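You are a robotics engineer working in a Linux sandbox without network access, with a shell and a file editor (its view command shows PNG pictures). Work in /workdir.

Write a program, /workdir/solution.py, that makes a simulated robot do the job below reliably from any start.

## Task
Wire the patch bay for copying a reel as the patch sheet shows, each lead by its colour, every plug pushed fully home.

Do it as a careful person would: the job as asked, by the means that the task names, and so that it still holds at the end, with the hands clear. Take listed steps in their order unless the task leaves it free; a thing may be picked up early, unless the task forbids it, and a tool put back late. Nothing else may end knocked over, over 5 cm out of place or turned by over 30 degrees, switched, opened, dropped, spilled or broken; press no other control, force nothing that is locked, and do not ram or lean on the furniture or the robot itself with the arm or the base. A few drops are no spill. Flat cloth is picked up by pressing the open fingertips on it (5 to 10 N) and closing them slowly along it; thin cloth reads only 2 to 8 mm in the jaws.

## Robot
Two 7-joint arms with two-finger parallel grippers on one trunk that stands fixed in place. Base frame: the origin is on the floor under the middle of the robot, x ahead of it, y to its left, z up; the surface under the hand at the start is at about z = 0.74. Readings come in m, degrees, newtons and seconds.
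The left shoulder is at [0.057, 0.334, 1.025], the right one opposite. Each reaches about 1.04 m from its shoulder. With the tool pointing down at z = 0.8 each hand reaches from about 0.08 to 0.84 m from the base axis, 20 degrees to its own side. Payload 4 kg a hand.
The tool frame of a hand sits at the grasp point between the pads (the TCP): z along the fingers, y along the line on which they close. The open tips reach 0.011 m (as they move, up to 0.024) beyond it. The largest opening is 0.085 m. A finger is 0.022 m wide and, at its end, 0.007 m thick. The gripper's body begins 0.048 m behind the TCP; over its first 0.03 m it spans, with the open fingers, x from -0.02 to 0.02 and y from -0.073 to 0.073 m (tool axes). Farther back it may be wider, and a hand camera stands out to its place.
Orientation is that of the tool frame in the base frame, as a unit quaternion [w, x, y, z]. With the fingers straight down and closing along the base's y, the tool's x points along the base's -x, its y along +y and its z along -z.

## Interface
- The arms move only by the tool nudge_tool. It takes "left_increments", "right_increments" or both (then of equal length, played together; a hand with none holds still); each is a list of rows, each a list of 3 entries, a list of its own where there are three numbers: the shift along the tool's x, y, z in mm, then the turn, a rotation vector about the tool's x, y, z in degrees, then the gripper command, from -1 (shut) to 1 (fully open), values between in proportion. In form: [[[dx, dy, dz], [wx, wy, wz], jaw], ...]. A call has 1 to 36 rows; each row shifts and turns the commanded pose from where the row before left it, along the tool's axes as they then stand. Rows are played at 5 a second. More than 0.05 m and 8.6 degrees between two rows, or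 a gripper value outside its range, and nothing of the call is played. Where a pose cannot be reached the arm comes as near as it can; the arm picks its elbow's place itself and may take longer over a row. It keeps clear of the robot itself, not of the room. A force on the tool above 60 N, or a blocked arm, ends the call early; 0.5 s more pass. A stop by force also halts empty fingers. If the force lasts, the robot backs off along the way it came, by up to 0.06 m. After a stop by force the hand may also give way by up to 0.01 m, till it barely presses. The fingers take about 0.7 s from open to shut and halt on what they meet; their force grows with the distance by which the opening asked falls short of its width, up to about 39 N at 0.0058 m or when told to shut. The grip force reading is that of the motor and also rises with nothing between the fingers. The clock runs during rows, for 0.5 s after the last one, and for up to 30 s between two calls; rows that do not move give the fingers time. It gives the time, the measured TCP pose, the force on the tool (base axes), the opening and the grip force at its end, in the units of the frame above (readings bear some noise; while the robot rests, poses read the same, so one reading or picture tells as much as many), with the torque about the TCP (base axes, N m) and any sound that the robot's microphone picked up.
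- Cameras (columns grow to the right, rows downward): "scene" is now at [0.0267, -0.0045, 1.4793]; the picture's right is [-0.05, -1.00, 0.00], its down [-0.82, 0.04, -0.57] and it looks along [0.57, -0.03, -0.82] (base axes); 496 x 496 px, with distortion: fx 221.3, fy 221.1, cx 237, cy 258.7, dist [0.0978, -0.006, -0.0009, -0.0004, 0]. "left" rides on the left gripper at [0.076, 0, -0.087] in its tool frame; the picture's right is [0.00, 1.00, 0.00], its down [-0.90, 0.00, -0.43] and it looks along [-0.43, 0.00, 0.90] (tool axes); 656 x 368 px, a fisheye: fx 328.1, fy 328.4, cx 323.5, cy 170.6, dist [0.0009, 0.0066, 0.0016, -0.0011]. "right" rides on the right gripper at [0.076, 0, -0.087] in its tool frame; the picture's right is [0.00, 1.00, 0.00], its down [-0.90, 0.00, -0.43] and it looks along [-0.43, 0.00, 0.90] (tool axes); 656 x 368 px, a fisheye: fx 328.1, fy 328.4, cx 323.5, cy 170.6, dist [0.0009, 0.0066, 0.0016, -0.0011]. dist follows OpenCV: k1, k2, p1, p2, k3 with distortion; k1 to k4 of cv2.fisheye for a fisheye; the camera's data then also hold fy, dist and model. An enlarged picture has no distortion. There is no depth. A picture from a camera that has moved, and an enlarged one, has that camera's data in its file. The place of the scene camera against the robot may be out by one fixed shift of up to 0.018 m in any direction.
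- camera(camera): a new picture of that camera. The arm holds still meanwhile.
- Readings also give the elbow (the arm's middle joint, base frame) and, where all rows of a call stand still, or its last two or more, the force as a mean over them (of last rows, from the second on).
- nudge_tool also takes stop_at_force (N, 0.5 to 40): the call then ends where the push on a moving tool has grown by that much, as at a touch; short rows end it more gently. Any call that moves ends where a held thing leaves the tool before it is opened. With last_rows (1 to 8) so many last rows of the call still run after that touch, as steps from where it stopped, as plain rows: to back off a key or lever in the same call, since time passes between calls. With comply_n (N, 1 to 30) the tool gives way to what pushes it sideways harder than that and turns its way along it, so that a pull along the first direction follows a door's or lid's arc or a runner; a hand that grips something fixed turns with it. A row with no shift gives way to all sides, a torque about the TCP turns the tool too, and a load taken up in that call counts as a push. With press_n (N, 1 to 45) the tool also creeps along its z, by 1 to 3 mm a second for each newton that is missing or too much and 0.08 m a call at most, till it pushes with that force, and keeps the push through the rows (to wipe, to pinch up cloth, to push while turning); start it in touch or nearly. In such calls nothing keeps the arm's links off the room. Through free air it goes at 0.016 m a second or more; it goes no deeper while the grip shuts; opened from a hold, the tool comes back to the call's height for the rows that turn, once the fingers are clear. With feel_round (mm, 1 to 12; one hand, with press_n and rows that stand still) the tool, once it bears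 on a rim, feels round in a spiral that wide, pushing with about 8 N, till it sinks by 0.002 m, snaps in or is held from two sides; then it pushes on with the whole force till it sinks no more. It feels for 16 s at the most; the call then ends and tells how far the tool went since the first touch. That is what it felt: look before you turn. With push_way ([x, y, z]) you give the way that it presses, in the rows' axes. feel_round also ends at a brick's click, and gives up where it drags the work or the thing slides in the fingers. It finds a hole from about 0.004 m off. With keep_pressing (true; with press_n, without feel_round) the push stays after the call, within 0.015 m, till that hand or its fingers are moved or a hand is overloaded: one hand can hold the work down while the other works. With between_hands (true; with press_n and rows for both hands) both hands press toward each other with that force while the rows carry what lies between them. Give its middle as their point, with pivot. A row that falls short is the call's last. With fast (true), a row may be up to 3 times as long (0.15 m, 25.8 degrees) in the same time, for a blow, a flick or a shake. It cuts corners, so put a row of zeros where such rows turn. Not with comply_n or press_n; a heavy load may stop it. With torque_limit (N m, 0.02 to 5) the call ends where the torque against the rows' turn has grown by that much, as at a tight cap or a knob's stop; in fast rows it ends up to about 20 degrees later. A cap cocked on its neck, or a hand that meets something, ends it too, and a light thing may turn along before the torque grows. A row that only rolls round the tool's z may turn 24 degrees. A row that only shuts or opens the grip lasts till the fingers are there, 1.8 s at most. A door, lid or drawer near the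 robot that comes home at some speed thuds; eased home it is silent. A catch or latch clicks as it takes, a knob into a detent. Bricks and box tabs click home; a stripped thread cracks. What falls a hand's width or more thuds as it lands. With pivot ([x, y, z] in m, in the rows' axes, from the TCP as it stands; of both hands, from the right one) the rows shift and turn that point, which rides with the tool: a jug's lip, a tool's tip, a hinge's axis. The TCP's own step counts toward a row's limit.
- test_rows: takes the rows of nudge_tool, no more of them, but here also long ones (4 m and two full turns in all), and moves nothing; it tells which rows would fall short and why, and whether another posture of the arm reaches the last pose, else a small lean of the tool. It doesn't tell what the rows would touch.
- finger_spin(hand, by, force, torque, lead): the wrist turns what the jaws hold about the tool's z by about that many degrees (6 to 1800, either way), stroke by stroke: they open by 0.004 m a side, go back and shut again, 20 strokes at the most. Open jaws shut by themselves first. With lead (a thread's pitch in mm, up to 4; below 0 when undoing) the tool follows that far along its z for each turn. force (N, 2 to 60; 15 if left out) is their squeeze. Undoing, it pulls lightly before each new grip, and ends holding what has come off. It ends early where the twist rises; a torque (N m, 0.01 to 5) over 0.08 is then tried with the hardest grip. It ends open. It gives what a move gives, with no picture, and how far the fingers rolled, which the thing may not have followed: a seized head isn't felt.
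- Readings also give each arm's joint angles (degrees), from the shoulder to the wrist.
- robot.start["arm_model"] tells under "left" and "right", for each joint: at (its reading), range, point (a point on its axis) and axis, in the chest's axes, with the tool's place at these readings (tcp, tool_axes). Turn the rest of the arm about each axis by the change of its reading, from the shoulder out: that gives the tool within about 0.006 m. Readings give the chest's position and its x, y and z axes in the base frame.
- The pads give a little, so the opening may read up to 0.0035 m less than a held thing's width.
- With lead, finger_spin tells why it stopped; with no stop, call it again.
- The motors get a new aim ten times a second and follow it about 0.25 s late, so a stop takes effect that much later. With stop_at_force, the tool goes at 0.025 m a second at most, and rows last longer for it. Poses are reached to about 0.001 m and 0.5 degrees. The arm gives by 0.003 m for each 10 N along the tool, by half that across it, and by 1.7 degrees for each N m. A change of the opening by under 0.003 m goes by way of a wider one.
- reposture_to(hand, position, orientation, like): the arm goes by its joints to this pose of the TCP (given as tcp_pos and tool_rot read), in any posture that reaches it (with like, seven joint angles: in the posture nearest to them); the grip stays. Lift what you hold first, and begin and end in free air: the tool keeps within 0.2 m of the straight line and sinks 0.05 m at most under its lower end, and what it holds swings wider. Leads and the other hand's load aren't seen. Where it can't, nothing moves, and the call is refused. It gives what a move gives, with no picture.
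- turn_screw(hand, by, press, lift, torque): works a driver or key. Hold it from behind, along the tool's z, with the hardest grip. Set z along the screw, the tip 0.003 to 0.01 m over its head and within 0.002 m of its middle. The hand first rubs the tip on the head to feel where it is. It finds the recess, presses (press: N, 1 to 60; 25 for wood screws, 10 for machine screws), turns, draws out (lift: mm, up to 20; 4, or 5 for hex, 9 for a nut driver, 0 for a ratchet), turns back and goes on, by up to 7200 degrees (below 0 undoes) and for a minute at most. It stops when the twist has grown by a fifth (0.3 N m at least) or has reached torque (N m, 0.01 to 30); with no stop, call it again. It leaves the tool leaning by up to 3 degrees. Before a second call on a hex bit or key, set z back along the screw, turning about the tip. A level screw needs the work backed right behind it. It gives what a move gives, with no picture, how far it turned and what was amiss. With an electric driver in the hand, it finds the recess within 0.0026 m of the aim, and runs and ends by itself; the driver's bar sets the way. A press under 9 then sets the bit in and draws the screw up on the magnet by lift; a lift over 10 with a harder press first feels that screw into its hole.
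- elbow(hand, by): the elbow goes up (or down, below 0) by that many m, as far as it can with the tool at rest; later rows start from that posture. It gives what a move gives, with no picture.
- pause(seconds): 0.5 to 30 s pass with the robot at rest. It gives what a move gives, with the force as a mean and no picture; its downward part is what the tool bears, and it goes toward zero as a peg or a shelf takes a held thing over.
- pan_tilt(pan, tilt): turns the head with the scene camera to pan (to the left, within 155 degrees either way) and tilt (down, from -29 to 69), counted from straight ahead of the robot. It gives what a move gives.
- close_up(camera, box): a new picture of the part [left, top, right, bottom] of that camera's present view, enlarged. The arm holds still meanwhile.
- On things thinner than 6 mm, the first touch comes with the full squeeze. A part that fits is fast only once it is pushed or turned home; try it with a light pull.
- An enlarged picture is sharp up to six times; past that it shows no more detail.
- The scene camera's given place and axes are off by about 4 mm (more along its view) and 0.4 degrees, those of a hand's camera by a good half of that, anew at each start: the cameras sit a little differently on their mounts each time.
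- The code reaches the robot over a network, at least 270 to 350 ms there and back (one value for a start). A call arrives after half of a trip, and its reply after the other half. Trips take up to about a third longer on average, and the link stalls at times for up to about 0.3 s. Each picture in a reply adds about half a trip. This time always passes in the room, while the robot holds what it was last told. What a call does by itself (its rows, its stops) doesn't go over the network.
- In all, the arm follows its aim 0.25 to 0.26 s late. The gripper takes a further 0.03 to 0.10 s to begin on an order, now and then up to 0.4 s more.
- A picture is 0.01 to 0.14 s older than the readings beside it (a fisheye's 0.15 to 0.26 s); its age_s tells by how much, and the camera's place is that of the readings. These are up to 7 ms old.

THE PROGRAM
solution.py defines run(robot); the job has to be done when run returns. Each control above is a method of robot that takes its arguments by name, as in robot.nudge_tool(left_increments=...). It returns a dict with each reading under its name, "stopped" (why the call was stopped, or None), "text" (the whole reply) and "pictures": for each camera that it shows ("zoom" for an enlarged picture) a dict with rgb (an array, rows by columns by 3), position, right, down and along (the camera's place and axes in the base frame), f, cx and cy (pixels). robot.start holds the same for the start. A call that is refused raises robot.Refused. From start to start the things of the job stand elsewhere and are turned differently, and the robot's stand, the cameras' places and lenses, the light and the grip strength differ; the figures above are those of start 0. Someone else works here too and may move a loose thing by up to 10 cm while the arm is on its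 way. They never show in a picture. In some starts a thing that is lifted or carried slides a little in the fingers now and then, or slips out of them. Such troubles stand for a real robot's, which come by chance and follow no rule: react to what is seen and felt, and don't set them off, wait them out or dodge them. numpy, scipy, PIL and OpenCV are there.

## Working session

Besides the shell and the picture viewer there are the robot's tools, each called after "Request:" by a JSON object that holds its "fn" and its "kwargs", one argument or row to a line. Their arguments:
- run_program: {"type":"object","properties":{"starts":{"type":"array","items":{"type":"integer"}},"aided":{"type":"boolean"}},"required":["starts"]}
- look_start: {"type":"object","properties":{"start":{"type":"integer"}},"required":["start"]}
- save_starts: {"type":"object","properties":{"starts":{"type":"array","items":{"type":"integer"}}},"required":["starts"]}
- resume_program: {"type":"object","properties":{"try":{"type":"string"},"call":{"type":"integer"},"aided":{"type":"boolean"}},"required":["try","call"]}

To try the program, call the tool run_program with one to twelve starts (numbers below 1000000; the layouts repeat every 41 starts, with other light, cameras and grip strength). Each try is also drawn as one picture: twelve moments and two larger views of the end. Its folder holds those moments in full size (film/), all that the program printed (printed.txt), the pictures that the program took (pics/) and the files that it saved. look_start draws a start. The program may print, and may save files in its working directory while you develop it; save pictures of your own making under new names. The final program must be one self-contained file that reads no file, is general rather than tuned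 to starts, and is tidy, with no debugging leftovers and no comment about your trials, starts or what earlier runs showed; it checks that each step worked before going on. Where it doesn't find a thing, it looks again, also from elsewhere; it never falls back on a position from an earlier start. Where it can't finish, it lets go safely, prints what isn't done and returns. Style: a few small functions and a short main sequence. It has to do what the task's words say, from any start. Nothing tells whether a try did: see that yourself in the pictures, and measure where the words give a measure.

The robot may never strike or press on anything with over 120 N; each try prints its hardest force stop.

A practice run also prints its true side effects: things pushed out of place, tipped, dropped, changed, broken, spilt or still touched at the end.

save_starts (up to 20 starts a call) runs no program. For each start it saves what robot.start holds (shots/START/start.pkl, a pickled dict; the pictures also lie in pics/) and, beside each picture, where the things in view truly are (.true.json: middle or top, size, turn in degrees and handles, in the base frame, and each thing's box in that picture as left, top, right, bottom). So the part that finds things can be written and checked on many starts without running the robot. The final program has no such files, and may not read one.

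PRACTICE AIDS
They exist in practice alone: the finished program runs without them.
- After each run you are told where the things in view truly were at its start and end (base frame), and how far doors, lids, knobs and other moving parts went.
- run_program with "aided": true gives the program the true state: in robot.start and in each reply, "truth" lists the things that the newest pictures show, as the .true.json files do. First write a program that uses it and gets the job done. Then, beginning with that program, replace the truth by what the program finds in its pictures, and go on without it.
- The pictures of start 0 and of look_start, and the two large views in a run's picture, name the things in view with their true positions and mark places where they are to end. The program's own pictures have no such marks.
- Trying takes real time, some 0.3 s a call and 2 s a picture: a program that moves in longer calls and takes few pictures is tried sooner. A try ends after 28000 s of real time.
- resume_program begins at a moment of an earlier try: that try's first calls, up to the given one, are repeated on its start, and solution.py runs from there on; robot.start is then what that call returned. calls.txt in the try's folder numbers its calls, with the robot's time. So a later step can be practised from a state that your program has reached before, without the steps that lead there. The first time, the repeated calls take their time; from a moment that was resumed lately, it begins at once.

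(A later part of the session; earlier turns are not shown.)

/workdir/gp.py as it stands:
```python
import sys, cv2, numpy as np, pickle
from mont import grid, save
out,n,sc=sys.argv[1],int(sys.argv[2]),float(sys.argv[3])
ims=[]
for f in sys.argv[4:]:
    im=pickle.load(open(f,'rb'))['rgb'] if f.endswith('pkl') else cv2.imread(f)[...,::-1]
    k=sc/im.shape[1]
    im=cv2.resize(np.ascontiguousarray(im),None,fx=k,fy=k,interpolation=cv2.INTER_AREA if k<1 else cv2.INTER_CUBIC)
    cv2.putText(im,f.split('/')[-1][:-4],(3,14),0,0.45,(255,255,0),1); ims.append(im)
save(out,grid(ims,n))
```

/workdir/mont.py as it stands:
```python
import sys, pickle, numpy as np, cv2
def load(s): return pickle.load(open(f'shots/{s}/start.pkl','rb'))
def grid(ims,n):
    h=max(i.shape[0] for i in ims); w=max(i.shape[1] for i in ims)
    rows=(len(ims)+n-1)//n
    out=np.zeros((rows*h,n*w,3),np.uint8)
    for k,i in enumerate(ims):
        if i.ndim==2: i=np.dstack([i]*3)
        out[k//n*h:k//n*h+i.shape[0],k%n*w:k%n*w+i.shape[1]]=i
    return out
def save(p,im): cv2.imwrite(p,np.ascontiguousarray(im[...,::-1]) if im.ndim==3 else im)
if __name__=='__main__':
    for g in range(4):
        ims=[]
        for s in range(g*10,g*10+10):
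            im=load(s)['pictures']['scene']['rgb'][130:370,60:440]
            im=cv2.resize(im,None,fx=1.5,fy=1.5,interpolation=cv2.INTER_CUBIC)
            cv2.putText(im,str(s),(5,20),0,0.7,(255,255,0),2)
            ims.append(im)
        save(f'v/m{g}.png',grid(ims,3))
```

```bash
cd /workdir && sed -n 260,490p src/e_job.py; cat dev.py; cat mk.sh br.sh lg.sh
```

```text
            raise Trouble(f"the {hand.side} hand has no clean grip on the {colour} plug")
        hand.hold = Hold(grip.tilt, (grip.plug.tip - pose.position) @ pose.axes * [1, 0, 1])
        print("  hold", np.round(1000 * (hand.hold.tip - grip.hold.tip), 1))

    def spots(self, hand, colour):
        """Where on the strip the held plug may be laid, best first: within reach of the lead's
        seated plug, or where the whole lead can be stretched out."""
        if self.half_done(colour):
            foot = np.array([BAY_OUTLINE[0][0], SOCKETS[self.wiring[colour][0]][1], -BAY_HEIGHT])
            side = np.sign(self.bay.to_own(hand.pose().position)[1] - foot[1])
            headings = np.outer([side, -side], [120, 130, 112, 140]).ravel()
            places = [(foot + 0.21 * direction(heading), heading) for heading in headings]
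        else:
            places = [([STRIP + x, y * hand.sign, -BAY_HEIGHT], -85 * hand.sign)
                      for x in (0.01, -0.015) for y in (-0.12, -0.06, -0.18, 0.0, 0.06)]
        others = [plug.centre for other in HUES if other != colour for plug in self.loose[other][:2]] + [np.zeros(3)]
        spots = []
        for rank, (tip, heading) in enumerate(places):
            axis = direction(self.bay.turn + heading)
            centre = self.bay.to_base(tip) - (BARREL / 2 + PIN) * axis
            spots.append(Plug(centre, axis, min(np.linalg.norm(others - centre, axis=1).min(), 0.08) - 0.003 * rank))
        return sorted(spots, key=lambda spot: -spot.score)

    def put_down(self, hand, colour):
        """Lay the held plug on a free part of the strip, or failing that on what is under it."""
        hand.press(0.04, 25)
        for spot in self.spots(hand, colour):
            y = self.bay.to_own(spot.tip)[1] + 0.2 * hand.sign
            way = [over(hand.pose())] if self.half_done(colour) else self.way_to_lay(hand, hand.hold, hand.pose(), y)
            down = hand.hold.pose(spot.tip + 0.03 * UP, spot.heading, 10)
            last = [down.shifted(-0.04 * spot.axis).raised(0.07), down]
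            if hand.reaches(*way, *last):
                with suppress(Trouble):
                    hand.carry(way[0])
                    hand.move(*way, step=0.016)
                    hand.carry(*last)
                break
        hand.press(TABLE_Z + 0.01 - hand.height(), 3)

    def touch(self, hand, mouth, offset, above, below):
        """Lower the pin beside the socket's middle until it meets something; gives its height there."""
        hand.settle(mouth.raised(above).shifted(turn_z(mouth.heading) @ offset))
        hand.press(-above - below, 7)
        print("peck", offset, round(1000 * (hand.height() - mouth.position[2]), 1), hand.read("force"))
        return hand.height() - mouth.position[2]

    def socket_error(self, hand, socket):
        """How far from their expected places the hand's camera now sees the sockets near that one."""
        places = hand.bay.to_base(SOCKETS)
        view = hand.look(places[socket], 0.075)
        errors = [view.at_height(pixel, places[k][2]) - places[k] for k, pixel in ring_pixels(view, hand.bay).items()
                  if np.linalg.norm(places[k] - places[socket]) < 0.11]
        print("  rings", len(errors), np.round(1000 * np.median(errors or [np.zeros(3)], axis=0), 1))
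        return np.median(errors or [np.zeros(3)], axis=0)

    def sweep(self, hand, mouth, socket, angle):
        """Push what cords lie on the socket out over the bay's edge with the pin."""
        way, length = (direction(angle), 0.055) if socket < 6 else (-direction(angle), 0.085)
        low, way = mouth.raised(0.002), self.bay.axes @ way
        with suppress(Trouble):
            hand.carry(low.shifted(-0.012 * way).raised(0.012), low.shifted(-0.012 * way), low.shifted(length * way))
        hand.move(low.raised(0.002), step=0.01)

    def find_socket(self, hand, mouth):
        """Peck round the socket until the pin sinks into it."""
        for offset in PECKS:
            hand.nudge(0.004 * UP)
            height = self.touch(hand, mouth, offset, 0.004, 0.014)
            if height < -0.008:
                return
            if height < -0.005 and offset != PECKS[0]:
                break
        raise Trouble("the pin does not find its socket")

    def snaps(self, hand):
        """Push the plug down in steps, giving way sideways; tells whether it snapped home."""
        hand.press(-0.012, 9)
        for _ in range(10):
            force = np.array(hand.read("force"))
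            if force[2] > (16 if "snap" in hand.sounds else 27):
                break
            hand.nudge(np.r_[0.00015 * force[:2], -0.004])
            print("  push", round(1000 * (hand.height() - self.bay.origin[2]), 1), hand.read("force"), hand.sounds)
        z = hand.height()
        hand.nudge(0.00025 * max(hand.read("force")[2], 0) * UP)
        print("home", round(1000 * (z - self.bay.origin[2]), 1), hand.sounds)
        return "snap" in hand.sounds

    def grip_in_socket(self, hand, pose, widest):
        """Grip a plug that stands in a socket."""
        hand.settle(pose)
        if not 0.012 < hand.grip(0.0) < widest:
            hand.grip(0.026)
            raise Trouble("the plug in the socket cannot be gripped cleanly")

    def insert(self, hand, target):
        """Push the held plug home. If it stops short, grip it afresh, or clear the cords away."""
        error = np.zeros(3)
        for angle in [None, *SWEEPS]:
            hand.sounds, mouth = "", self.mouth(hand, hand.hold, target).shifted(error)
            surface = mouth.raised(self.touch(hand, mouth, (0.0, 0.007, 0.0), 0.016, 0.018))
            if abs(surface.position[2] - mouth.position[2]) > 0.015 or not hand.holds():
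                raise Trouble("the plug has slid in the jaws")
            if angle is None:
                error = self.socket_error(hand, target.socket)
                surface = surface.shifted(error)
            else:
                hand.look(hand.bay.to_base(SOCKETS[target.socket]), 0.075)
                self.sweep(hand, surface, target.socket, angle)
            self.find_socket(hand, surface)
            if self.snaps(hand):
                return
            short = np.clip(hand.height() - surface.position[2] + PIN, 0.003, 0.02)
            hand.grip(0.021)
            hand.hold = Hold.usual(hand.hold.tilt)
            mouth = self.mouth(hand, hand.hold, target).shifted(error)
            self.grip_in_socket(hand, mouth.raised(short + 0.002 - PIN), 0.021)
            if angle is None and self.snaps(hand):
                return
            hand.press(mouth.position[2] + 0.016 - hand.height(), 25)
        raise Trouble("the plug does not go home")

    def plug_in(self, hand, target, colour):
        """Carry the held plug to its socket and push it home."""
        *way, last = self.way_to_socket(hand, hand.hold, hand.pose(), target)
        hand.move(*way, step=0.016)
        hand.carry(last)
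        hand.lift_elbow()
        hand.carry(last.raised(-0.055))
        self.insert(hand, target)
        self.filled[target.socket] = colour
        hand.grip(0.026)

    def let_go(self, hand, colour):
        """Put down what the hand still holds, open it and draw it back."""
        if hand.holds():
            self.put_down(hand, colour)
        hand.grip(max(hand.opening, 0.026))
        with suppress(Trouble):
            hand.move(hand.pose().withdrawn(0.08), step=0.025)

    def fetch(self, colour, hand, grip, target):
        """Bring a loose plug into its socket, or at least to a better place."""
        try:
            self.misses.append(grip.pose.position)
            self.take(hand, grip, colour)
            if target is None:
                raise Trouble(f"the {colour} plug had to be moved first")
            self.plug_in(hand, target, colour)
            self.misses.pop()
        finally:
            self.let_go(hand, colour)

    def plan_anew(self, socket, turn_about):
        """A hand that can draw the plug out of that far socket, its way out, and its target."""
        hold = Hold.usual(SLANT)
        hands = sorted(self.hands, key=lambda hand: -hand.sign * self.seated(socket).centre[1], reverse=turn_about)
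        for hand in hands:
            for target in self.targets(hand, hold, socket):
                home = self.mouth(hand, hold, target).raised(-PIN)
                out = [home, *self.way_to_socket(hand, hold, home, target)[:-4:-1]]
                if hand.reaches(home.withdrawn(0.08).raised(0.1), *out, *self.way_to_socket(hand, hold, out[-1], target)):
                    return hand, out, target
        raise Trouble(f"no hand reaches socket {socket}")

    def draw_out(self, hand, home):
        """Pull the gripped plug out of its socket; if it jams, push it home again."""
        for _ in range(3):
            hand.press(home.position[2] + PIN + 0.01 - hand.height(), 30)
            if hand.height() > home.position[2] + PIN:
                return
            hand.nudge(np.r_[0.00015 * np.array(hand.read("force")[:2]), 0.002])
        self.snaps(hand)
        hand.grip(0.026)
        raise Trouble("the plug jams in its socket")

    def lay_anew(self, colour):
        """Draw out the one plug of a lead that is in, lay the lead out, and plug it in again."""
        self.park()
        hand, (home, *out), target = self.plan_anew(self.wiring[colour][0], self.setbacks[colour] % 3 == 2)
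        hand.opening, hand.hold = 0.022, Hold.usual(SLANT)
        try:
            hand.move(home.withdrawn(0.08).raised(0.1), home.withdrawn(0.08))
            hand.carry(home)
            self.grip_in_socket(hand, home, 0.0158)
            self.draw_out(hand, home)
            del self.filled[target.socket]
            hand.carry(*out, *self.way_to_lay(hand, hand.hold, out[-1], SOCKETS[target.socket][1])[:2])
            self.plug_in(hand, target, colour)
        finally:
            self.let_go(hand, colour)

    def next_lead(self):
        """The unfinished lead to go on with: one that is half done, else the one that lies nearest;
        after some setbacks the others come first."""
        def rank(colour):
            nearest = min([plug.centre[0] for plug in self.loose[colour][:2]] + [9])
            return self.setbacks[colour] // 6, not self.half_done(colour), colour == "white", nearest

        self.scan()
        return min((colour for colour in HUES if self.empty_sockets(colour) and self.setbacks[colour] < PATIENCE),
                   key=rank, default=None)

    def advance(self, colour):
        """Get one more plug of that lead in."""
        plan = self.find(colour, 12 if self.half_done(colour) and self.setbacks[colour] % 4 != 3 else np.inf)
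        if plan:
            self.fetch(colour, *plan)
        elif self.half_done(colour):
            self.setbacks[colour] += 1
            self.lay_anew(colour)
        else:
            self.setbacks[colour] += 2
            raise Trouble(f"no {colour} plug can be found that a hand can grip")


def run(robot):
    job = Job(robot)
    job.survey()
    while colour := job.next_lead():
        try:
            job.advance(colour)
        except Trouble as trouble:
            print("Not done:", trouble)
            job.setbacks[colour] += 1
    print("FILLED", len(job.filled))


# ================================================================ development hooks
import pickle as _pk, time as _tm, traceback as _tb, functools as _ft
np.set_printoptions(suppress=True, precision=4, linewidth=200)
_log = open("log.txt", "w"); _S = {"t": 0, "n": 0, "truth": None, "calls": 0, "tag": ""}
def print(*a):
    _log.write(f"[{_S['calls']} {_S['t']:.0f}] " + " ".join(str(x) for x in a) + "\n"); _log.flush()
def _fmt(x):
    if isinstance(x, Plug): return f"P({x.centre} h{x.heading:.0f} d{x.dip:.0f} s{x.score:.2f}{_err(x)})"
    if isinstance(x, Grip): return f"G({_fmt(x.plug)} open {x.opening} tilt {x.tilt:.0f} along {x.along} bank {x.bank})"
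    if isinstance(x, Target): return f"T({x.socket} h{x.heading:.0f})"
    if isinstance(x, Pose): return f"({x.position} h{x.heading:.0f} d{x.dip:.0f})"
    if isinstance(x, Hand): return x.side
    if isinstance(x, Place): return f"Place({x.origin} {x.turn:.2f})"
    if isinstance(x, (float, np.floating)): return f"{x:.4g}"
    if isinstance(x, (list, tuple)): return "[" + ", ".join(map(_fmt, x)) + "]"
    if isinstance(x, dict): return "{" + ", ".join(f"{k}: {_fmt(v)}" for k, v in x.items() if not (isinstance(v, list) and not v)) + "}"
    if isinstance(x, (Job, View)): return ""
    if isinstance(x, np.ndarray) and x.size > 12: return f"array{x.shape}"
    return str(x)
def _plugs():
    return np.array([t["centre"] for t in _S["truth"] or [] if t["name"] == "jack plug"]).reshape(-1, 3)
def _err(p):
    T = _plugs()
    if not len(T): return ""
    e = p.centre + 0.009 * p.axis - T
    e = e[np.linalg.norm(e, axis=1).argmin()]
    return f" e{np.round(e * 1000).astype(int).tolist()}"
class _Robot:
    def __init__(s, r): s._r = r; s.start = r.start; s.Refused = r.Refused
    def __getattr__(s, n):
        f = getattr(s._r, n)
        def g(**k):
            _S["calls"] += 1
            try: r = f(**k)
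            except s._r.Refused as e: print("REFUSED", n, e); raise
            _S["t"] = r.get("time_s", _S["t"])
            if r.get("pictures"): _S["truth"] = r.get("truth")
            if n == "test_rows" and "short" in r["text"]: print("  test:", len(next(iter(k.values()))), r["text"][:130])
            e = {a: v for a, v in r.items() if not a.startswith(("left", "right", "chest", "head", "text", "time_s", "pictures", "truth", "stopped", "every row", "stops so far")) and "joints allow" not in a}
            if n not in ("close_up", "camera") and (e or (r.get("stopped") and (k.get("stop_at_force", 6) == 6 or "left the" in r["stopped"]))): print("  EXTRA", n, e, r.get("stopped"))
            if n == "nudge_tool":
                h = "left" if "left_increments" in k else "right"
                if np.linalg.norm(r[h + "_force"]) > 4 and k.get("stop_at_force", 6) == 6 and _S["tag"] not in ("insert", "sweep"): print("  FORCE", h, r[h + "_force"], r[h + "_tcp_pos"])
            return r
        return g
def _trace(owner, name):
    f = getattr(owner, name) if not isinstance(owner, dict) else owner[name]
    @_ft.wraps(f)
    def g(*a, **k):
        t = _tm.process_time(); old = _S["tag"]; _S["tag"] = name
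        print(">", name, _fmt([x for x in a if not isinstance(x, Job)]))
        try: r = f(*a, **k)
        except Trouble as e: print("!", name, e); raise
        finally: _S["tag"] = old
        if r is not None and name!="scan": print("<", name, _fmt(r), f"cpu {_tm.process_time() - t:.1f}")
        return r
    if isinstance(owner, dict): owner[name] = g
    else: setattr(owner, name, g)
for _n in list(vars(Job)):
    if _n in _TRACE: _trace(Job, _n)
_look = Camera.look
def _look2(s, point, radius):
    v = _look(s, point, radius); _S["n"] += 1
    name = f"{_S['n']:03d}_{_S['tag']}_{s.name[0]}"
    extra = {h.side: (h.pose().position, h.pose().axes) for h in _S.get("hands", [])}; extra['holds'] = {h.side: h.hold and tuple(h.hold) for h in _S.get("hands", [])}
    _pk.dump(dict(v.picture, correction=s.correction, grey=s.grey, truth=_S["truth"], point=point, frames=extra), open(name + ".pkl", "wb"))
    print("  pic", name)
    return v
Camera.look = _look2
_hinit = Hand.__init__
def _hinit2(s, *a): _hinit(s, *a); _S.setdefault("hands", []).append(s)
Hand.__init__ = _hinit2
_grip = Hand.grip
def _grip2(s, o):
    _grip(s, o); w = s.read("gripper_width"); print("  grip", s.side, o, w, s.read("finger_force"), _fmt(s.pose()), s.read("force"), s.read("elbow"), np.round(s.read("joint angles")).astype(int)); return w
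Hand.grip = _grip2
_cal = Job.calibrate
def _cal2(s, h, b): _cal(s, h, b); print("  cal", _fmt(h.bay), h.camera.correction, h.camera.grey, 'slit', round(h.offset*1000,1))
Job.calibrate = _cal2
_next = Job.next_lead
def _next2(s):
    c = _next(s)
    return c if _S["t"] < _S.get("limit", 1e9) else None
Job.next_lead = _next2
_run = run
def run(robot):
    try: _run(_Robot(robot))
    except Exception: print(_tb.format_exc()); raise
_move = Hand.move
def _move2(s, *p, **k):
    try: _move(s, *p, **k)
    except Trouble:
        print("  SHORT", s.side, _fmt(s.pose()), "for", _fmt(p[-1]), np.round(s.read("joint angles")).astype(int))
        print("  TEXT", " ".join(l for l in s.reading["text"].splitlines() if not l.startswith(("left_", "right_", "chest", "head", "time_s")))[:500])
        raise
Hand.move = _move2
_move3 = Hand.move
def _move4(s, *p, **k):
    if not (_S.get("lay") and k.get("step") == 0.016 and len(p) > 5): return _move3(s, *p, **k)
    for part in (p[:3], p[3:4], p[4:7]):
        _move3(s, *part, **k); s.robot.camera(camera="scene"); T = _plugs()
        hang = s.pose().position - 0.08 * direction(s.pose().heading)
        T = T[np.argsort(np.linalg.norm((T - hang)[:, :2], axis=1))[:3]]
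        print("  LAY", s.side[0], np.round(1000 * s.bay.to_own(hang)).astype(int), np.round(1000 * s.bay.to_own(T)).astype(int).tolist())
    if p[7:]: _move3(s, *p[7:], **k)
Hand.move = _move4
_le = Hand.lift_elbow
def _le2(s):
    a = s.read("elbow"); p = s.pose().position; _le(s)
    if a[2] < 1.08: print("  elbow", a, s.read("elbow"), np.round(1000 * (s.pose().position - p), 1), np.round(s.read("joint angles")).astype(int))
Hand.lift_elbow = _le2
#!/bin/bash
# mk.sh [extra python lines]: development build
cd /workdir
(cat src/*.py; echo; echo '_TRACE="survey scan inspect search take put_down plug_in insert sweep lay_anew advance check".split()'; cat dev.py; echo "$1") > solution.py
python -m py_compile solution.py
#!/bin/bash
# brief log
python - "$@" <<'P'
import sys,re
for run in sys.argv[1].split(','):
  pk=0; out=run; cur=None
  for l in open(f'/workdir/runs/{run}/log.txt'):
    m=re.match(r'\[(\d+) (\d+)\] +(.*)',l)
    if not m:
        if 'Error' in l: out+=' | '+l.strip()[:150]
        continue
    n,t,l=m.groups(); l=re.sub(r' +',' ',l); s=None
    if l.startswith('peck'): pk+=1; continue
    if l.startswith('> advance'):
        c=l[11:-1]
        if c!=cur: print(out); out=f'@{n} t{t} '+c; cur=c
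        continue
    if l.startswith('> take'): s='@'+n+re.sub(r'> take \[(\w)\w+, G\(P\(\[[^]]*\] (h\S+) d(\S+) s(\S\S\S\S).* tilt (\S+) along (\S+) bank (\S+)\).*',r' take \1 \2 d\3 s\4 t\5 a\6 b\7 ',l).replace(' d0 ',' ').replace(' d-0 ',' ').replace(' a0.0 ',' ').replace(' b0 ',' ').strip()
    if l.startswith('> plug_in'): s=re.sub(r'.*T\((.*)\).*',r'to \1',l)
    if l.startswith(('> put_down','> sweep','> search','> lay_anew','> check ')): s=l.split()[1]
    if l.startswith('home'): s=f'p{pk} '+re.sub(r'\[[^]]*\] ?','',l); pk=0
    if l.startswith(('Not done','FORCE','REFUSED','SHORT','FILLED','NOTE')): s=(f'p{pk} ' if pk else '')+f'@{n} t{t} '+l.replace('Not done: ','!! ')[:100]; pk=0
    if l.startswith('EXTRA') and "{'heard': 'snap'}" not in l and '{} None' not in l: s=f'@{n} '+re.sub('; the commanded pose.*','',l[6:]).replace('nudge_tool','').replace('the force on the tool changed by as much as was asked','force')[:80]
    if l.startswith('NOTE'): s=l[5:]
    if s: out+=' | '+s
  print(out)
P
#!/bin/bash
# lg.sh RUN from to [width]
awk -F'[][ ]' -v a=$2 -v b=$3 '$2>=a && $2<=b' /workdir/runs/$1/log.txt | grep -v -e '  pic ' -e options | sed 's/  */ /g' | cut -c1-${4:-200}
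```

```bash
cd /workdir && ./br.sh 024_start4,024_start10,024_start14,024_start25,024_start27,024_start33 | cut -c1-1300
```

```text
024_start4
@45 t80 blue | @50take r h129 s0.98 t80 | put_down | @70 t147 !! the blue plug had to be moved first | @81take r h77 s0.98 t30 | to 2 h185 | p3 home 29.8 snap | @133take r h-81 s0.98 t-78 | to 8 h185 | p2 home 21.2 snap
@166 t321 yellow | @171take r h-118 s0.94 t80 | put_down | @192 t399 !! the yellow plug had to be moved first | @207take r h87 s0.99 t30 | to 3 h175 | p2 home 32.6 snap | @254take r h-143 s0.97 t-78 | to 11 h165 | p8 home 36.0  | p0 home 23.6 snap
@331 t635 red | @337take l h-76 s0.98 t30 | to 0 h175 | p2 home 32.9 snap | @380take l h151 s0.95 t-78 | to 10 h175 | p2 home 20.4 snap
@413 t800 green | @414 t805 SHORT right ([ 0.6756 -0.4698 1.0396] h90 d65) for ([ 0.6797 -0.4694 0.9389] h90 d65) [-26 65 -45 6  | @419take r h86 s0.98 t30 | to 4 h185 | p2 home 32.8 snap | @464take r h-119 s0.98 t-78 | to 6 h185 | p2 home 21.6 snap
@499 t968 white | @504take l h-110 s0.96 t80 | put_down | @524 t1038 !! the white plug had to be moved first | @542take r h-77 s0.96 t80 | put_down | @563 t1134 !! the white plug had to be moved first | @568 t1143 FILLED 8
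024_start10
@45 t73 yellow | @51take l h-96 s0.99 t30 | to 3 h175 | p2 home 33.0 snap | @95take l h110 s0.98 t80 a0.035 | put_down | @108 t211 !! the yellow plug had to be moved first | @119take l h120 s0.98 t-78 | to 11 h175 | p2 home 19.6 snap
@153 t302 blue | @159take r h88 s0.98 t30 | to 2 h175 | p2 home 30.6 snap | @203take r h-93 s0.98 t80 a0.035 | put_down | @217 t443 !! the blue plug had to be moved first | @228take r h-120 s0.98 t-78 | to 8 h185 | p3 home 25.2  | p0 home 27.4  | sweep | p2 home 23.5 snap
@302 t594 red | @308take l h-98 s0.99 t30 | to 0 h175 | p2 home 31.7 snap | @357take l h146 d9 s0.98 t-78 | to 10 h175 | p2 home 32.0  | p0 home 24.1 snap
@404 t772 green | @410take r h101 s0.98 t30 | to 4 h185 | p2 home 31.3 snap | @453take r h-87 s0.98 t-78 | to 6 h185 | p2 home 21.7 snap
@485 t929 white | @490take l h-103 s0.99 t80 | put_down | @508 t995 !! the white plug had to be moved first | @529take l h-84 s0.97 t30 b-7 | to 5 h175 | p3 home 33.7  | p0 home 37.6  | sweep | p2 home 34.2 snap | @602 t1161 FILLED 9
024_start14
@45 t85 blue | @51take r h65 s0.98 t30 | to 2 h185 | p2 home 30.2 snap | lay_anew | @104  {'heard': 'pop'} None | to 2 h175 | p2 home 33.0 snap | @145take l h131 d11 s0.97 t69 a-0.031 | put_down | @159 t352 !! the blue plug had to be moved first | @170take r h-123 s0.96 t-78 | to 8 h185 | p10 home 19.2 snap
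@245 t493 yellow | @251take l h-63 s0.99 t30 | to 3 h175 | p2 home 32.5 snap | @300take l h92 s0.93 t80 a0.035 | put_down | @314 t639 !! the yellow plug had to be moved first | @325take l h121 s0.96 t-78 | to 11 h175 | p3 home 31.0  | p0 home 24.7 snap
@380 t761 green | @386take r h100 s0.99 t30 | to 4 h195 | p2 home 31.8 snap | @433take r h-122 s0.98 t-78 | to 6 h185 | p4 home 19.5 snap
@476 t937 red | @481take l h-105 s0.89 t80 a0.035 | put_down | @500 t1001 !! the red plug had to be moved first | @517take l h-79 s0.98 t30 | to 0 h175 | p2 home 31.7 snap | @560 t1117 FILLED 7
024_start25
@45 t84 yellow | @51take l h-98 s0.98 t30 | to 3 h175 | p2 home 32.1 snap | @98take l h96 s0.98 t80 a0.035 | put_down | @113 t236 !! the yellow plug had to be moved first | @124take l h120 s0.99 t-78 | to 11 h175 | p2 home 20.9 snap
@156 t328 blue | @162take r h74 s0.98 t30 | to 2 h175 | p2 home 31.7 snap | lay_anew | @214  {'heard': 'pop'} None | to 2 h175 | p2 home 32.6 snap | @253take r h-126 s0.95 t-78 | to 8 h185 | p2 home 19.5 snap
@285 t613 green | @291take r h64 s0.97 t30 | to 4 h195 | p2 home 31.8 snap | @339take r h-176 d10 s0.98 t-78 | to 6 h185 | p2 home 21.7 snap
@373 t787 red | @379take l h-96 s0.99 t30 | to 0 h175 | p2 home 32.2 snap | @426take l h139 s0.98 t-78 | to 10 h175 | p2 home 19.5 snap
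@461 t960 white | @466take l h-88 s0.99 t30 | put_down | @486 t1026 !! the white plug had to be moved first | @503take r h45 s0.98 t30 | to 5 h175 | p2 home 31.7  | p0 home 36.5  | sweep | p3 home 35.6  | sweep | p2 home 37.7  | sweep | p2 home 38.1  | sweep | p2 home 37.8  | sweep | p2 home 37.7  | sweep | p2 home 37.3  | sweep | p2 home 37.2  | sweep | p2 home 37.0  | put_down | @756 t1506 SHORT right ([ 0.5883 -0.2079 1.145 ] h128 d72) for ([ 0.5257 -0.2376 1.239 ] h85 d30) [ -1 45 -27 2 | @763 t1549 !! the plug does not go home | @768 t1555 FILLED 8
024_start27
@45 t79 blue | @51take r h98 s0.98 t30 | to 2 h185 | p2 home 34.6 snap | @96take r h-93 s0.97 t80 a0.035 | put_down | @111 t224 !! the blue plug had to be moved first | @122take r h-121 s0.96 t-78 | to 8 h185 | p2 home 21.0 snap
@156 t313 yellow | @162take l h-95 s0.98 t30 | to 3 h175 | p2 home 31.3 snap | lay_anew | @217  {'heard': 'pop'} None | to 3 h175 | p2 home 33.5 snap | @255take r h-136 d11 s0.96 t-78 | to 11 h185 | p4 home 19.7 snap
@296 t616 red | @302take l h-104 s0.99 t30 | to 0 h175 | p2 home 32.6 snap | @350take l h151 s0.97 t-78 | to 10 h175 | p2 home 21.9 snap
@386 t788 green | @392take r h90 s0.97 t30 | to 4 h185 | p2 home 31.6 snap | @436take r h-101 s0.95 t-78 | to 6 h185 | p10 home 37.0  | p0 home 23.9 snap
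@520 t1020 white | @525take l h-83 s0.98 t30 | put_down | @545 t1087 !! the white plug had to be moved first | @562take r h44 s0.96 t30 | to 5 h175 | p2 home 36.5  | p0 home 35.7  | sweep | p3 home 35.3  | sweep | p2 home 37.8  | sweep | p2 home 36.0  | sweep | p2 home 36.7  | sweep | p2 home 36.9  | sweep | p2 home 35.7  | sweep | p2 home 37.7  | sweep | p2 home 37.0  | put_down | @823 t1578 SHORT right ([ 0.5872 -0.2067 1.1459] h127 d73) for ([ 0.5253 -0.2372 1.239 ] h85 d30) [ -2 45 -29 2 | @830 t1621 !! the plug does not go home | @835 t1627 FILLED 8
024_start33
@45 t82 blue | @51take r h82 s0.99 t30 | to 2 h185 | p8 home 48.2  | p0 home 30.7 snap | @136 t231 SHORT right ([0.6767 0.0239 0.8746] h-175 d120) for ([0.6778 0.0275 0.8892] h-175 d121) [ 20 52 -32  | @147take r h-99 s0.98 t-78 | to 8 h185 | p3 home 22.2 snap
@189 t334 yellow | @194take l h-109 s0.99 t80 | put_down | @205  {'heard': 'thud'} None | @214 t401 !! the yellow plug had to be moved first | @231take l h-82 s0.98 t30 | to 3 h175 | p2 home 32.3 snap | lay_anew | @287  {'heard': 'pop'} None | to 3 h175 | p2 home 33.9 snap | lay_anew | @337  {'heard': 'pop'} None | to 3 h175 | p4 home 33.6 snap | @384take r h-121 s0.96 t80 a0.035 | put_down | @399 t860 !! the yellow plug had to be moved first | @409take r h-120 s0.98 t80 a0.035 | put_down | @423 t930 !! the yellow plug had to be moved first | @434take r h-132 s0.98 t-78 | to 11 h185 | p4 home 23.6 snap
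@475 t1030 red | @481take l h-78 s0.99 t30 | to 0 h175 | p2 home 30.0 snap | @520 t1118 FILLED 5
```

```bash
cd /workdir && cat src/b_vision.py; ls runs | tr '\n' ' ' | cut -c1-3000; ls runs/024_start10 | grep -v pkl
```

```text
# ---------------------------------------------------------------- pictures

class View:
    """An enlarged picture and the pose of its camera, corrected by a small shift and turn."""

    def __init__(self, picture, correction=np.zeros(6), grey=np.zeros(2)):
        self.picture, self.grey = picture, grey
        axes = np.column_stack([picture[k] for k in ("right", "down", "along")])
        self.position = picture["position"] + axes @ correction[:3]
        self.axes = axes @ Rotation.from_rotvec(correction[3:]).as_matrix()
        self.f, self.middle = picture["f"], np.array([picture["cx"], picture["cy"]])

    def project(self, points):
        seen = (points - self.position) @ self.axes
        return self.middle + self.f * seen[..., :2] / np.maximum(seen[..., 2:], 1e-3)

    def at_height(self, pixel, z):
        ray = self.axes @ np.append((pixel - self.middle) / self.f, 1.0)
        return self.position + np.multiply.outer((z - self.position[2]) / ray[2], ray)

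    def sample(self, image, points, outside=0.0):
        pixels = self.project(points)
        return map_coordinates(image, [pixels[..., 1], pixels[..., 0]], order=1, cval=outside)

    def tones(self, blur=0.8):
        """Log brightness and hue of each pixel."""
        rgb = cv2.GaussianBlur(self.picture["rgb"].astype(np.float32), (0, 0), blur)
        log = np.log(rgb + 4)
        return log.mean(axis=2), log[..., [0, 2]] - log[..., [1]] - self.grey

    def likeness(self, colour, scale):
        """How much each pixel looks like the lead of that colour, from 0 to 1; scale is
        the number of pixels to a metre where the lead is."""
        brightness, hue = self.tones()
        if colour != "white":
            return hue_likeness(hue, colour).astype(np.float32)
        disc = cv2.getStructuringElement(cv2.MORPH_ELLIPSE, (int(0.026 * scale) | 1,) * 2)
        usual = cv2.medianBlur((40 * brightness).astype(np.uint8), min(int(0.08 * scale), 250) | 1) / 40
        rise = brightness - np.maximum(cv2.morphologyEx(brightness, cv2.MORPH_OPEN, disc), usual)
        plain = np.clip(2.5 - np.linalg.norm(hue, axis=2) / 0.16, 0, 1)
        return (np.clip(rise / 0.2 - 0.35, 0, 1) * plain).astype(np.float32)


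def hue_likeness(hue, colour):
    x, y = np.array(HUES[colour]) / np.sum(np.square(HUES[colour]))
    along, across = hue @ [x, y], np.abs(hue @ [y, -x])
    return np.clip(2.2 * (np.minimum(along, 1.5) - 1.2 * across) - 0.5, 0, 1)


# ---------------------------------------------------------------- the bay

def find_bay(view, around, reach):
    """The place whose twelve socket rings fit the picture best, or None."""
    step = 0.001
    offsets = np.arange(-reach, reach, step)
    plane = around + np.stack(np.broadcast_arrays(offsets[:, None], offsets, 0), axis=-1)
    flat = view.sample(view.tones()[0], plane, outside=5.0).astype(np.float32)
    radius = np.hypot(*np.mgrid[-16:17, -16:17]) * step
    ring, angle = (radius > 0.005) & (radius < 0.008), np.arctan2(*np.mgrid[-16:17, -16:17])
    contrasts = []
    for quarter in range(4):
        around_ring = ((radius > 0.0105) & (radius < 0.014)
                       & (np.cos(angle - quarter * np.pi / 2) > 0.7))
        contrasts.append(cv2.filter2D(flat, -1, ring / ring.sum() - around_ring / around_ring.sum()))
    ringlike = np.pad(np.clip(np.min(contrasts, axis=0), 0, 0.4), 140)
    n, best = len(offsets), (0.0, None)
    for turn in range(-40, 41):
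        shifts = np.round(SOCKETS @ turn_z(turn).T / step).astype(int) + 140
        fit = sum(ringlike[i:i + n, j:j + n] for i, j, _ in shifts) / len(shifts)
        i, j = np.unravel_index(fit.argmax(), fit.shape)
        if fit[i, j] > best[0]:
            best = fit[i, j], Place(*plane[i, j], turn)
    return best[1] if best[0] > 0.2 else None


def ring_pixel(view, brightness, centre):
    """The pixel at the middle of the socket ring near that point, or None."""
    spokes = direction(np.arange(0, 360, 7.5))
    terms = np.column_stack([spokes[:, :2], np.ones(len(spokes))])
    for span in (0.004, 0.002, 0.001):
        radii = RING + np.linspace(-span, span, 41)
        profiles = view.sample(brightness, centre + spokes[:, None] * radii[:, None], np.nan)
        if np.isnan(profiles).any():
            return None
        fall = -np.gradient(profiles, axis=1)
        weights = np.clip(fall - 0.5 * fall.max(axis=1, keepdims=True), 0, None) + 1e-9
        edge = weights @ radii / weights.sum(axis=1)
        good = np.ones(len(spokes), bool)
        for _ in range(4):
            circle = np.linalg.lstsq(terms[good], edge[good], rcond=None)[0]
            misfit = np.abs(terms @ circle - edge)
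            good = misfit <= max(2.5 * np.median(misfit), 5e-5)
        centre = centre + [circle[0], circle[1], 0.0]
    if np.median(misfit) > 1.2e-4 or abs(circle[2] - RING) > 8e-4:
        return None
    return view.project(centre)


def ring_pixels(view, bay):
    """{socket number: pixel} for the rings that the picture shows."""
    brightness = np.exp(view.tones()[0])
    found = {k: ring_pixel(view, brightness, p) for k, p in enumerate(bay.to_base(SOCKETS))}
    return {k: pixel for k, pixel in found.items() if pixel is not None}


def fit_bay_and_camera(sightings, bay, spread):
    """The bay's place and the camera's correction that explain (picture, ring pixels) pairs.

    spread tells how far each of the ten unknowns may be from its first guess."""
    guess = np.r_[bay.origin, bay.turn, np.zeros(6)]

    def misfit(x):
        sockets = Place(*x[:4]).to_base(SOCKETS)
        parts = [View(picture, x[4:]).project(sockets[list(rings)]) - list(rings.values())
                 for picture, rings in sightings if rings]
        return np.r_[np.concatenate(parts).ravel() / 0.3, (x - guess) / spread]

    x = least_squares(misfit, guess, loss="soft_l1", x_scale=spread).x
    return Place(*x[:4]), x[4:]


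# ---------------------------------------------------------------- the sheet

def on_sheet(sheet, right, up):
    """Points of the sheet's face, measured from the middle of its lower edge."""
    lean = np.radians(SHEET_LEAN)
    right, up = np.broadcast_arrays(right, up)
    return sheet.to_base(np.stack([up * np.sin(lean), -right, up * np.cos(lean)], axis=-1))


def dark_quadrangles(view):
    """Corners (clockwise from the upper left) of large dark patches with a bright border."""
    brightness = view.tones()[0]
    paper = cv2.blur(cv2.dilate(brightness, np.ones((21, 21))), (15, 15))
    masks = [brightness < level for level in np.arange(5.3, 3.6, -0.12)]
    for mask in masks + [brightness < paper - drop for drop in (0.3, 0.5)]:
        mask = cv2.morphologyEx(mask.astype(np.uint8), cv2.MORPH_OPEN, np.ones((3, 3)))
        for outline in cv2.findContours(mask, cv2.RETR_LIST, cv2.CHAIN_APPROX_SIMPLE)[0]:
            if cv2.contourArea(outline) > 0.03 * mask.size:
                hull = cv2.convexHull(outline)
                corners = cv2.approxPolyDP(hull, 0.02 * cv2.arcLength(hull, True), True)[:, 0]
                if len(corners) == 4:
                    yield np.roll(corners, -corners.sum(axis=1).argmin(), axis=0).astype(np.float32)


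def dot_colours(view, corners):
    """The colour of each of the diagram's twelve dots; None for an empty one."""
    brightness, hue = view.tones()
    warp = cv2.getPerspectiveTransform(np.float32([[0, 0], [1, 0], [1, 1], [0, 1]]), corners)
    dots = np.float32([[0.154 * (column + 1), row] for row in (0.264, 0.736) for column in range(6)])
    pixels = np.round(cv2.perspectiveTransform(dots[None], warp)[0]).astype(int)
    panels = np.round(cv2.perspectiveTransform(dots[None] + np.float32([0.077, 0]), warp)[0])
    panel = np.median([brightness[int(v), int(u)] for u, v in panels[[0, 1, 2, 3, 4, 6, 7, 8, 9, 10]]])
    colours = []
    for u, v in pixels:
        patch = np.s_[v - 1:v + 2, u - 1:u + 2]
        likeness = {c: hue_likeness(hue[patch], c).mean() for c in HUES if c != "white"}
        likeness["white"] = 0.3 * (brightness[patch].mean() > panel + 0.15)
        colour = max(likeness, key=likeness.get)
        colours.append(colour if likeness[colour] > 0.25 else None)
    return colours


def read_sheet(view):
    """The sheet's place and {colour: (out socket, in socket)}, or None."""
    width, low, high = DIAGRAM
    right, up = np.array([-1, 1, 1, -1]) * width / 2, np.array([high, high, low, low])
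    for corners in dark_quadrangles(view):
        guess = np.r_[view.at_height(corners.mean(axis=0), TABLE_Z + 0.16)[:2] - [0.1, 0], TABLE_Z, 0]
        fit = least_squares(lambda x: np.r_[(view.project(on_sheet(Place(*x), right, up)) - corners).ravel(),
                                            (x[2] - TABLE_Z) / 0.001], guess)
        if np.abs(fit.fun).max() < 8:
            colours = dot_colours(view, corners)
            if all(colours[:6].count(c) == 1 and colours[6:].count(c) == 1 for c in HUES):
                return Place(*fit.x), {c: (colours.index(c), colours.index(c, 6)) for c in HUES}
    return None


# ---------------------------------------------------------------- loose plugs

def plug_pattern(white):
    """Points round a plug as (along, across, end, weight), with weights above zero where
    its colour belongs. Points at an end move outward when the plug is seen aslant."""
    half, side = BARREL / 2, BARREL_RADIUS
    groups = [
        (0.45, [(a, b, 0) for a in np.linspace(-0.012, 0.012, 5) for b in (0.002 - side, 0, side - 0.002)]),
        (0.25, [(e * (half - 0.002), b, e) for e in (-1, 1) for b in (-0.005, 0.005)]),
        (0.30, [(-half - a, 0, 0) for a in (0.006, 0.010, 0.015, 0.020)]),
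        (-0.60, [(a, e * (side + 0.002), 0) for a in np.linspace(-0.012, 0.012, 4) for e in (-1, 1)]),
        (-0.30, [(-half - a, b, -1) for a in (0.003, 0.008) for b in (-0.0062, 0.0062)]),
        (-0.30, [(half + a, b, 1) for a in (0.002, 0.007) for b in (-0.0052, 0.0052)]),
        (-0.15, [(half + PIN + a, 0, 0) for a in (0.004, 0.009)] if white
         else [(half + a, 0, 1) for a in (0.005, 0.012, 0.020)]),
    ]
    return np.array([(*point, weight / len(points)) for weight, points in groups for point in points]).T


class Search:
    """Looks for plugs of one colour in views of the place round a point."""

    def __init__(self, views, colour, point):
        self.views, self.pattern = views, plug_pattern(colour == "white")
        self.scales = [view.f / np.linalg.norm(point - view.position) for view in views]
        self.likeness = [cv2.GaussianBlur(view.likeness(colour, scale), (0, 0), 0.0008 * scale)
                         for view, scale in zip(views, self.scales)]

    def scores(self, centres, axes):
        """How well plugs at those centres and along those axes fit the views, up to 1."""
        along, across, end, weight = self.pattern
        total = 0.0
        for view, likeness in zip(self.views, self.likeness):
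            ray = unit(centres - view.position)
            side = np.cross(axes, ray)
            slant = np.abs(np.sum(axes * ray, axis=-1)) / np.maximum(np.linalg.norm(side, axis=-1), 0.4)
            bulge = end * np.sqrt(np.maximum(BARREL_RADIUS ** 2 - across ** 2, 0)) * slant[..., None]
            points = (centres[..., None, :] + (along + bulge)[..., None] * axes[..., None, :]
                      + across[:, None] * unit(side)[..., None, :])
            total = total + view.sample(likeness, points) @ weight
        return total / len(self.views)

    def thick_spots(self):
        """Pixels of the first view in the middle of patches about as thick as a barrel."""
        radius = BARREL_RADIUS * self.scales[0]
        depth = cv2.distanceTransform((self.likeness[0] > 0.4).astype(np.uint8), cv2.DIST_L2, 5)
        depth = cv2.GaussianBlur(depth, (0, 0), 0.6 * radius)
        peaks = depth >= cv2.dilate(depth, np.ones((int(2 * radius) | 1,) * 2))
        return np.argwhere(peaks & (depth > 0.3 * radius) & (depth < 1.3 * radius))[:, ::-1].astype(float)

    def refine(self, plug, free=False):
        """The best fit near that plug; its height and dip change only if they are free."""
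        side = direction(plug.heading + 90)
        changes = np.zeros((5, 6))
        changes[[0, 1, 3], [0, 1, 2]] = 0.002
        changes[[2, 4], 3:] = 0.1 * side, 0.15 * np.cross(plug.axis, side)
        changes = changes[:5 if free else 3]

        def changed(amounts):
            centre, axis = np.split(np.r_[plug.centre, plug.axis] + amounts @ changes, 2)
            return Plug(centre, unit(axis), float(self.scores(centre, unit(axis))))

        simplex = np.vstack([np.zeros(len(changes)), np.eye(len(changes))])
        return changed(minimize(lambda amounts: -changed(amounts).score, simplex[0], method="Nelder-Mead",
                                options={"initial_simplex": simplex, "xatol": 0.02, "fatol": 1e-4}).x)

    def plugs(self, heights, dips, least):
        """The plugs in sight at about those heights and dips, best first."""
        axes, found = direction(*np.meshgrid(np.arange(-180, 180, 12.0), dips)).reshape(-1, 3), []
        for pixel in self.thick_spots():
            spots = self.views[0].at_height(pixel, np.array(heights))
            seen = [view.sample(likeness, spots) for view, likeness in zip(self.views, self.likeness)]
            spots = spots[np.min(seen, axis=0) > 0.3]
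            centres = spots[:, None, None] + np.array([-0.006, 0, 0.006])[:, None, None] * axes
            scores = self.scores(centres, np.broadcast_to(axes, centres.shape))
            if scores.size and scores.max() > 0.3:
                i, j, k = np.unravel_index(scores.argmax(), scores.shape)
                found.append(self.refine(Plug(centres[i, j, k], axes[k], 0), free=len(heights) > 1))
        return distinct([plug for plug in found if plug.score > least])


def distinct(plugs):
    """The plugs, best first, without second sightings of the same one."""
    kept = []
    for plug in sorted(plugs, key=lambda plug: -plug.score):
        if all(np.linalg.norm(plug.centre - other.centre) > 0.013 for other in kept):
            kept.append(plug)
    return kept


def slit_offset(view, pose):
    """How far along the tool's y the dark slit between the shut pads shows."""
    across = np.arange(-0.005, 0.005, 0.0001)
    points = pose.position + lattice([0.011], across, np.linspace(0.0, 0.016, 9)) @ pose.axes.T
    profile = view.sample(view.tones()[0], points).reshape(len(across), -1).mean(axis=1)
    darkness = np.convolve(profile, np.repeat([1, -1, 1], [7, 14, 7]), "valid")
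    return across[darkness.argmax() + 14] - 0.00005
002_start1 004_start0 005_start0 006_start0 007_start0 008_start0 009_start0 010_start0 011_start0 012_start1 012_start14 012_start4 013_start0 014_start0 014_start1 015_start0 015_start1 015_start2 016_start0 016_start1 016_start2 016_start3 017_start0 017_start1 017_start2 017_start3 018_start0 018_start1 018_start2 018_start3 019_start0 019_start5 020_start22 020_start5 021_start1 021_start10 021_start12 021_start14 021_start19 021_start25 021_start27 021_start33 021_start36 021_start38 021_start4 021_start8 022_start27 023_start1 023_start10 023_start12 023_start14 023_start19 023_start25 023_start27 023_start33 023_start36 023_start38 023_start4 023_start8 024_start1 024_start10 024_start12 024_start14 024_start19 024_start25 024_start27 024_start33 024_start36 024_start38 024_start4 024_start8 
calls.txt
film
film.png
log.txt
pics
printed.txt
solution.py
```

```bash
cd /workdir && ./lg.sh 024_start27 555 640 170 | head -70; cat pic.py
```

```text
[560 1115] < inspect {white: [P([0.6016 0.133 0.7475] h44 d-0 s0.96 e[0, 0, 0])]} cpu 0.9
[562 1115] > take [right, G(P([0.6016 0.133 0.7475] h44 d-0 s0.96 e[0, 0, 0]) open 0.022 tilt 30 along 0.0 bank 0), white]
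[566 1128] relook 0.82 [1.4659 1.4834 0. ] 0.7504893582936063
[570 1137] grip right 0.0 0.015 30.4 ([0.5901 0.1215 0.7617] h45 d30) [-0.9, 0.4, 0.2] [0.4732, -0.3106, 1.1034] [ 4 80 -53 106 -11 -51 63]
[570 1137] hold [ 0.8 -0. 1.9]
[570 1137] > plug_in [right, T(5 h175), white]
[573 1150] LAY r [-188 -265 449] [[-174, -300, 63], [-178, -159, 435], [-31, -117, 8]]
[575 1152] LAY r [-187 -266 382] [[-176, -191, -11], [-177, -160, 369], [-31, -117, 8]]
[577 1157] LAY r [-187 -124 205] [[-177, -18, 190], [-128, -232, -41], [-31, -117, 8]]
[580 1174] > insert [right, T(5 h175)]
[584 1181] peck (0.0, 0.007, 0.0) -2.3 [0.1, 0.8, 1.0]
[585 1181] rings 2 [-0.6 -0.2 0. ]
[588 1187] peck (0.0, 0.0, 0.0) -13.5 [-0.5, -1.5, 2.5]
[590 1190] push 43.7 [0.1, -1.2, 5.0] 
[591 1191] push 43.7 [-2.3, -1.3, 9.8] 
[592 1192] push 42.9 [-4.3, -1.4, 13.6] 
[593 1194] push 37.4 [-1.0, -0.9, 11.0] 
[594 1195] push 36.9 [-5.1, -2.4, 17.7] 
[595 1196] push 36.8 [-6.7, -3.7, 22.5] 
[596 1197] push 36.7 [-6.2, -1.8, 26.3] 
[597 1198] push 36.5 [-6.5, -2.6, 32.5] 
[598 1199] home 36.5 
[599 1201] grip right 0.021 0.0205 0.0 ([ 0.7214 -0.2078 0.8284] h174 d122) [0.6, 0.1, -0.6] [0.3669, -0.312, 1.3095] [ 4 47 -18 90 63 25 107]
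[603 1205] grip right 0.0 0.0147 30.9 ([ 0.7209 -0.2077 0.8287] h175 d120) [-0.2, -0.1, 1.2] [0.3689, -0.3199, 1.3089] [ 3 48 -21 88 60 28 111]
[605 1208] push 38.7 [-5.1, -0.9, 6.3] 
[606 1209] push 37.6 [-3.4, 0.0, 9.9] 
[607 1210] push 36.8 [-4.8, -0.7, 13.4] 
[608 1211] push 36.3 [-5.0, -3.1, 17.4] 
[609 1212] push 35.9 [-7.0, -2.5, 21.3] 
[610 1214] push 35.8 [-6.5, -3.0, 25.8] 
[611 1215] push 35.7 [-6.5, -1.8, 28.6] 
[612 1216] home 35.7 
[617 1228] peck (0.0, 0.007, 0.0) -0.9 [-0.9, 1.0, 1.0]
[618 1228] > sweep [right, ([ 0.721 -0.2077 0.8524] h175 d120), 5, 0]
[623 1240] peck (0.0, 0.0, 0.0) -0.4 [-1.3, -0.1, 0.9]
[627 1246] peck (0.0018, 0.0, 0.0) -11.3 [-2.2, -0.9, 6.3]
[629 1249] push 40.4 [-1.3, -0.6, 9.7] 
[630 1250] push 37.2 [-2.5, -1.6, 9.9] 
[631 1252] push 36.2 [-2.5, -1.2, 13.8] 
[632 1253] push 36.2 [-4.1, -2.2, 18.5] 
[633 1254] push 36.0 [-4.3, -2.2, 23.2] 
[634 1255] push 35.7 [-5.4, -0.9, 25.3] 
[635 1256] push 35.3 [-5.9, -2.7, 31.1] 
[636 1257] home 35.3 
[637 1259] grip right 0.021 0.0204 0.0 ([ 0.7211 -0.2078 0.8246] h175 d122) [-0.5, -0.6, 0.2] [0.3695, -0.3047, 1.3108] [ 6 47 -16 91 65 24 105]
"""pic.py RUN:call[:kind] ... -> names of the last picture of that kind before the call"""
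import sys,re
for a in sys.argv[1:]:
    run,call,*kind=a.split(':'); kind=kind[0] if kind else 'scan'; got=[]
    for l in open(f'runs/{run}/log.txt'):
        m=re.match(r'\[(\d+) \d+\] +pic (\S+)',l)
        if m and int(m[1])<=int(call) and kind in m[2]: got.append(m[2])
    print(f'runs/{run}/{got[-3 if kind=="scan" else -1]}.pkl')
```

```bash
cd /workdir && python gp.py v/a.png 3 620 $(python pic.py 024_start27:586:insert 024_start27:618:insert 024_start27:700:insert 024_start25:545:insert 024_start25:600:insert 024_start25:700:insert)
```

```text
(no output)
```

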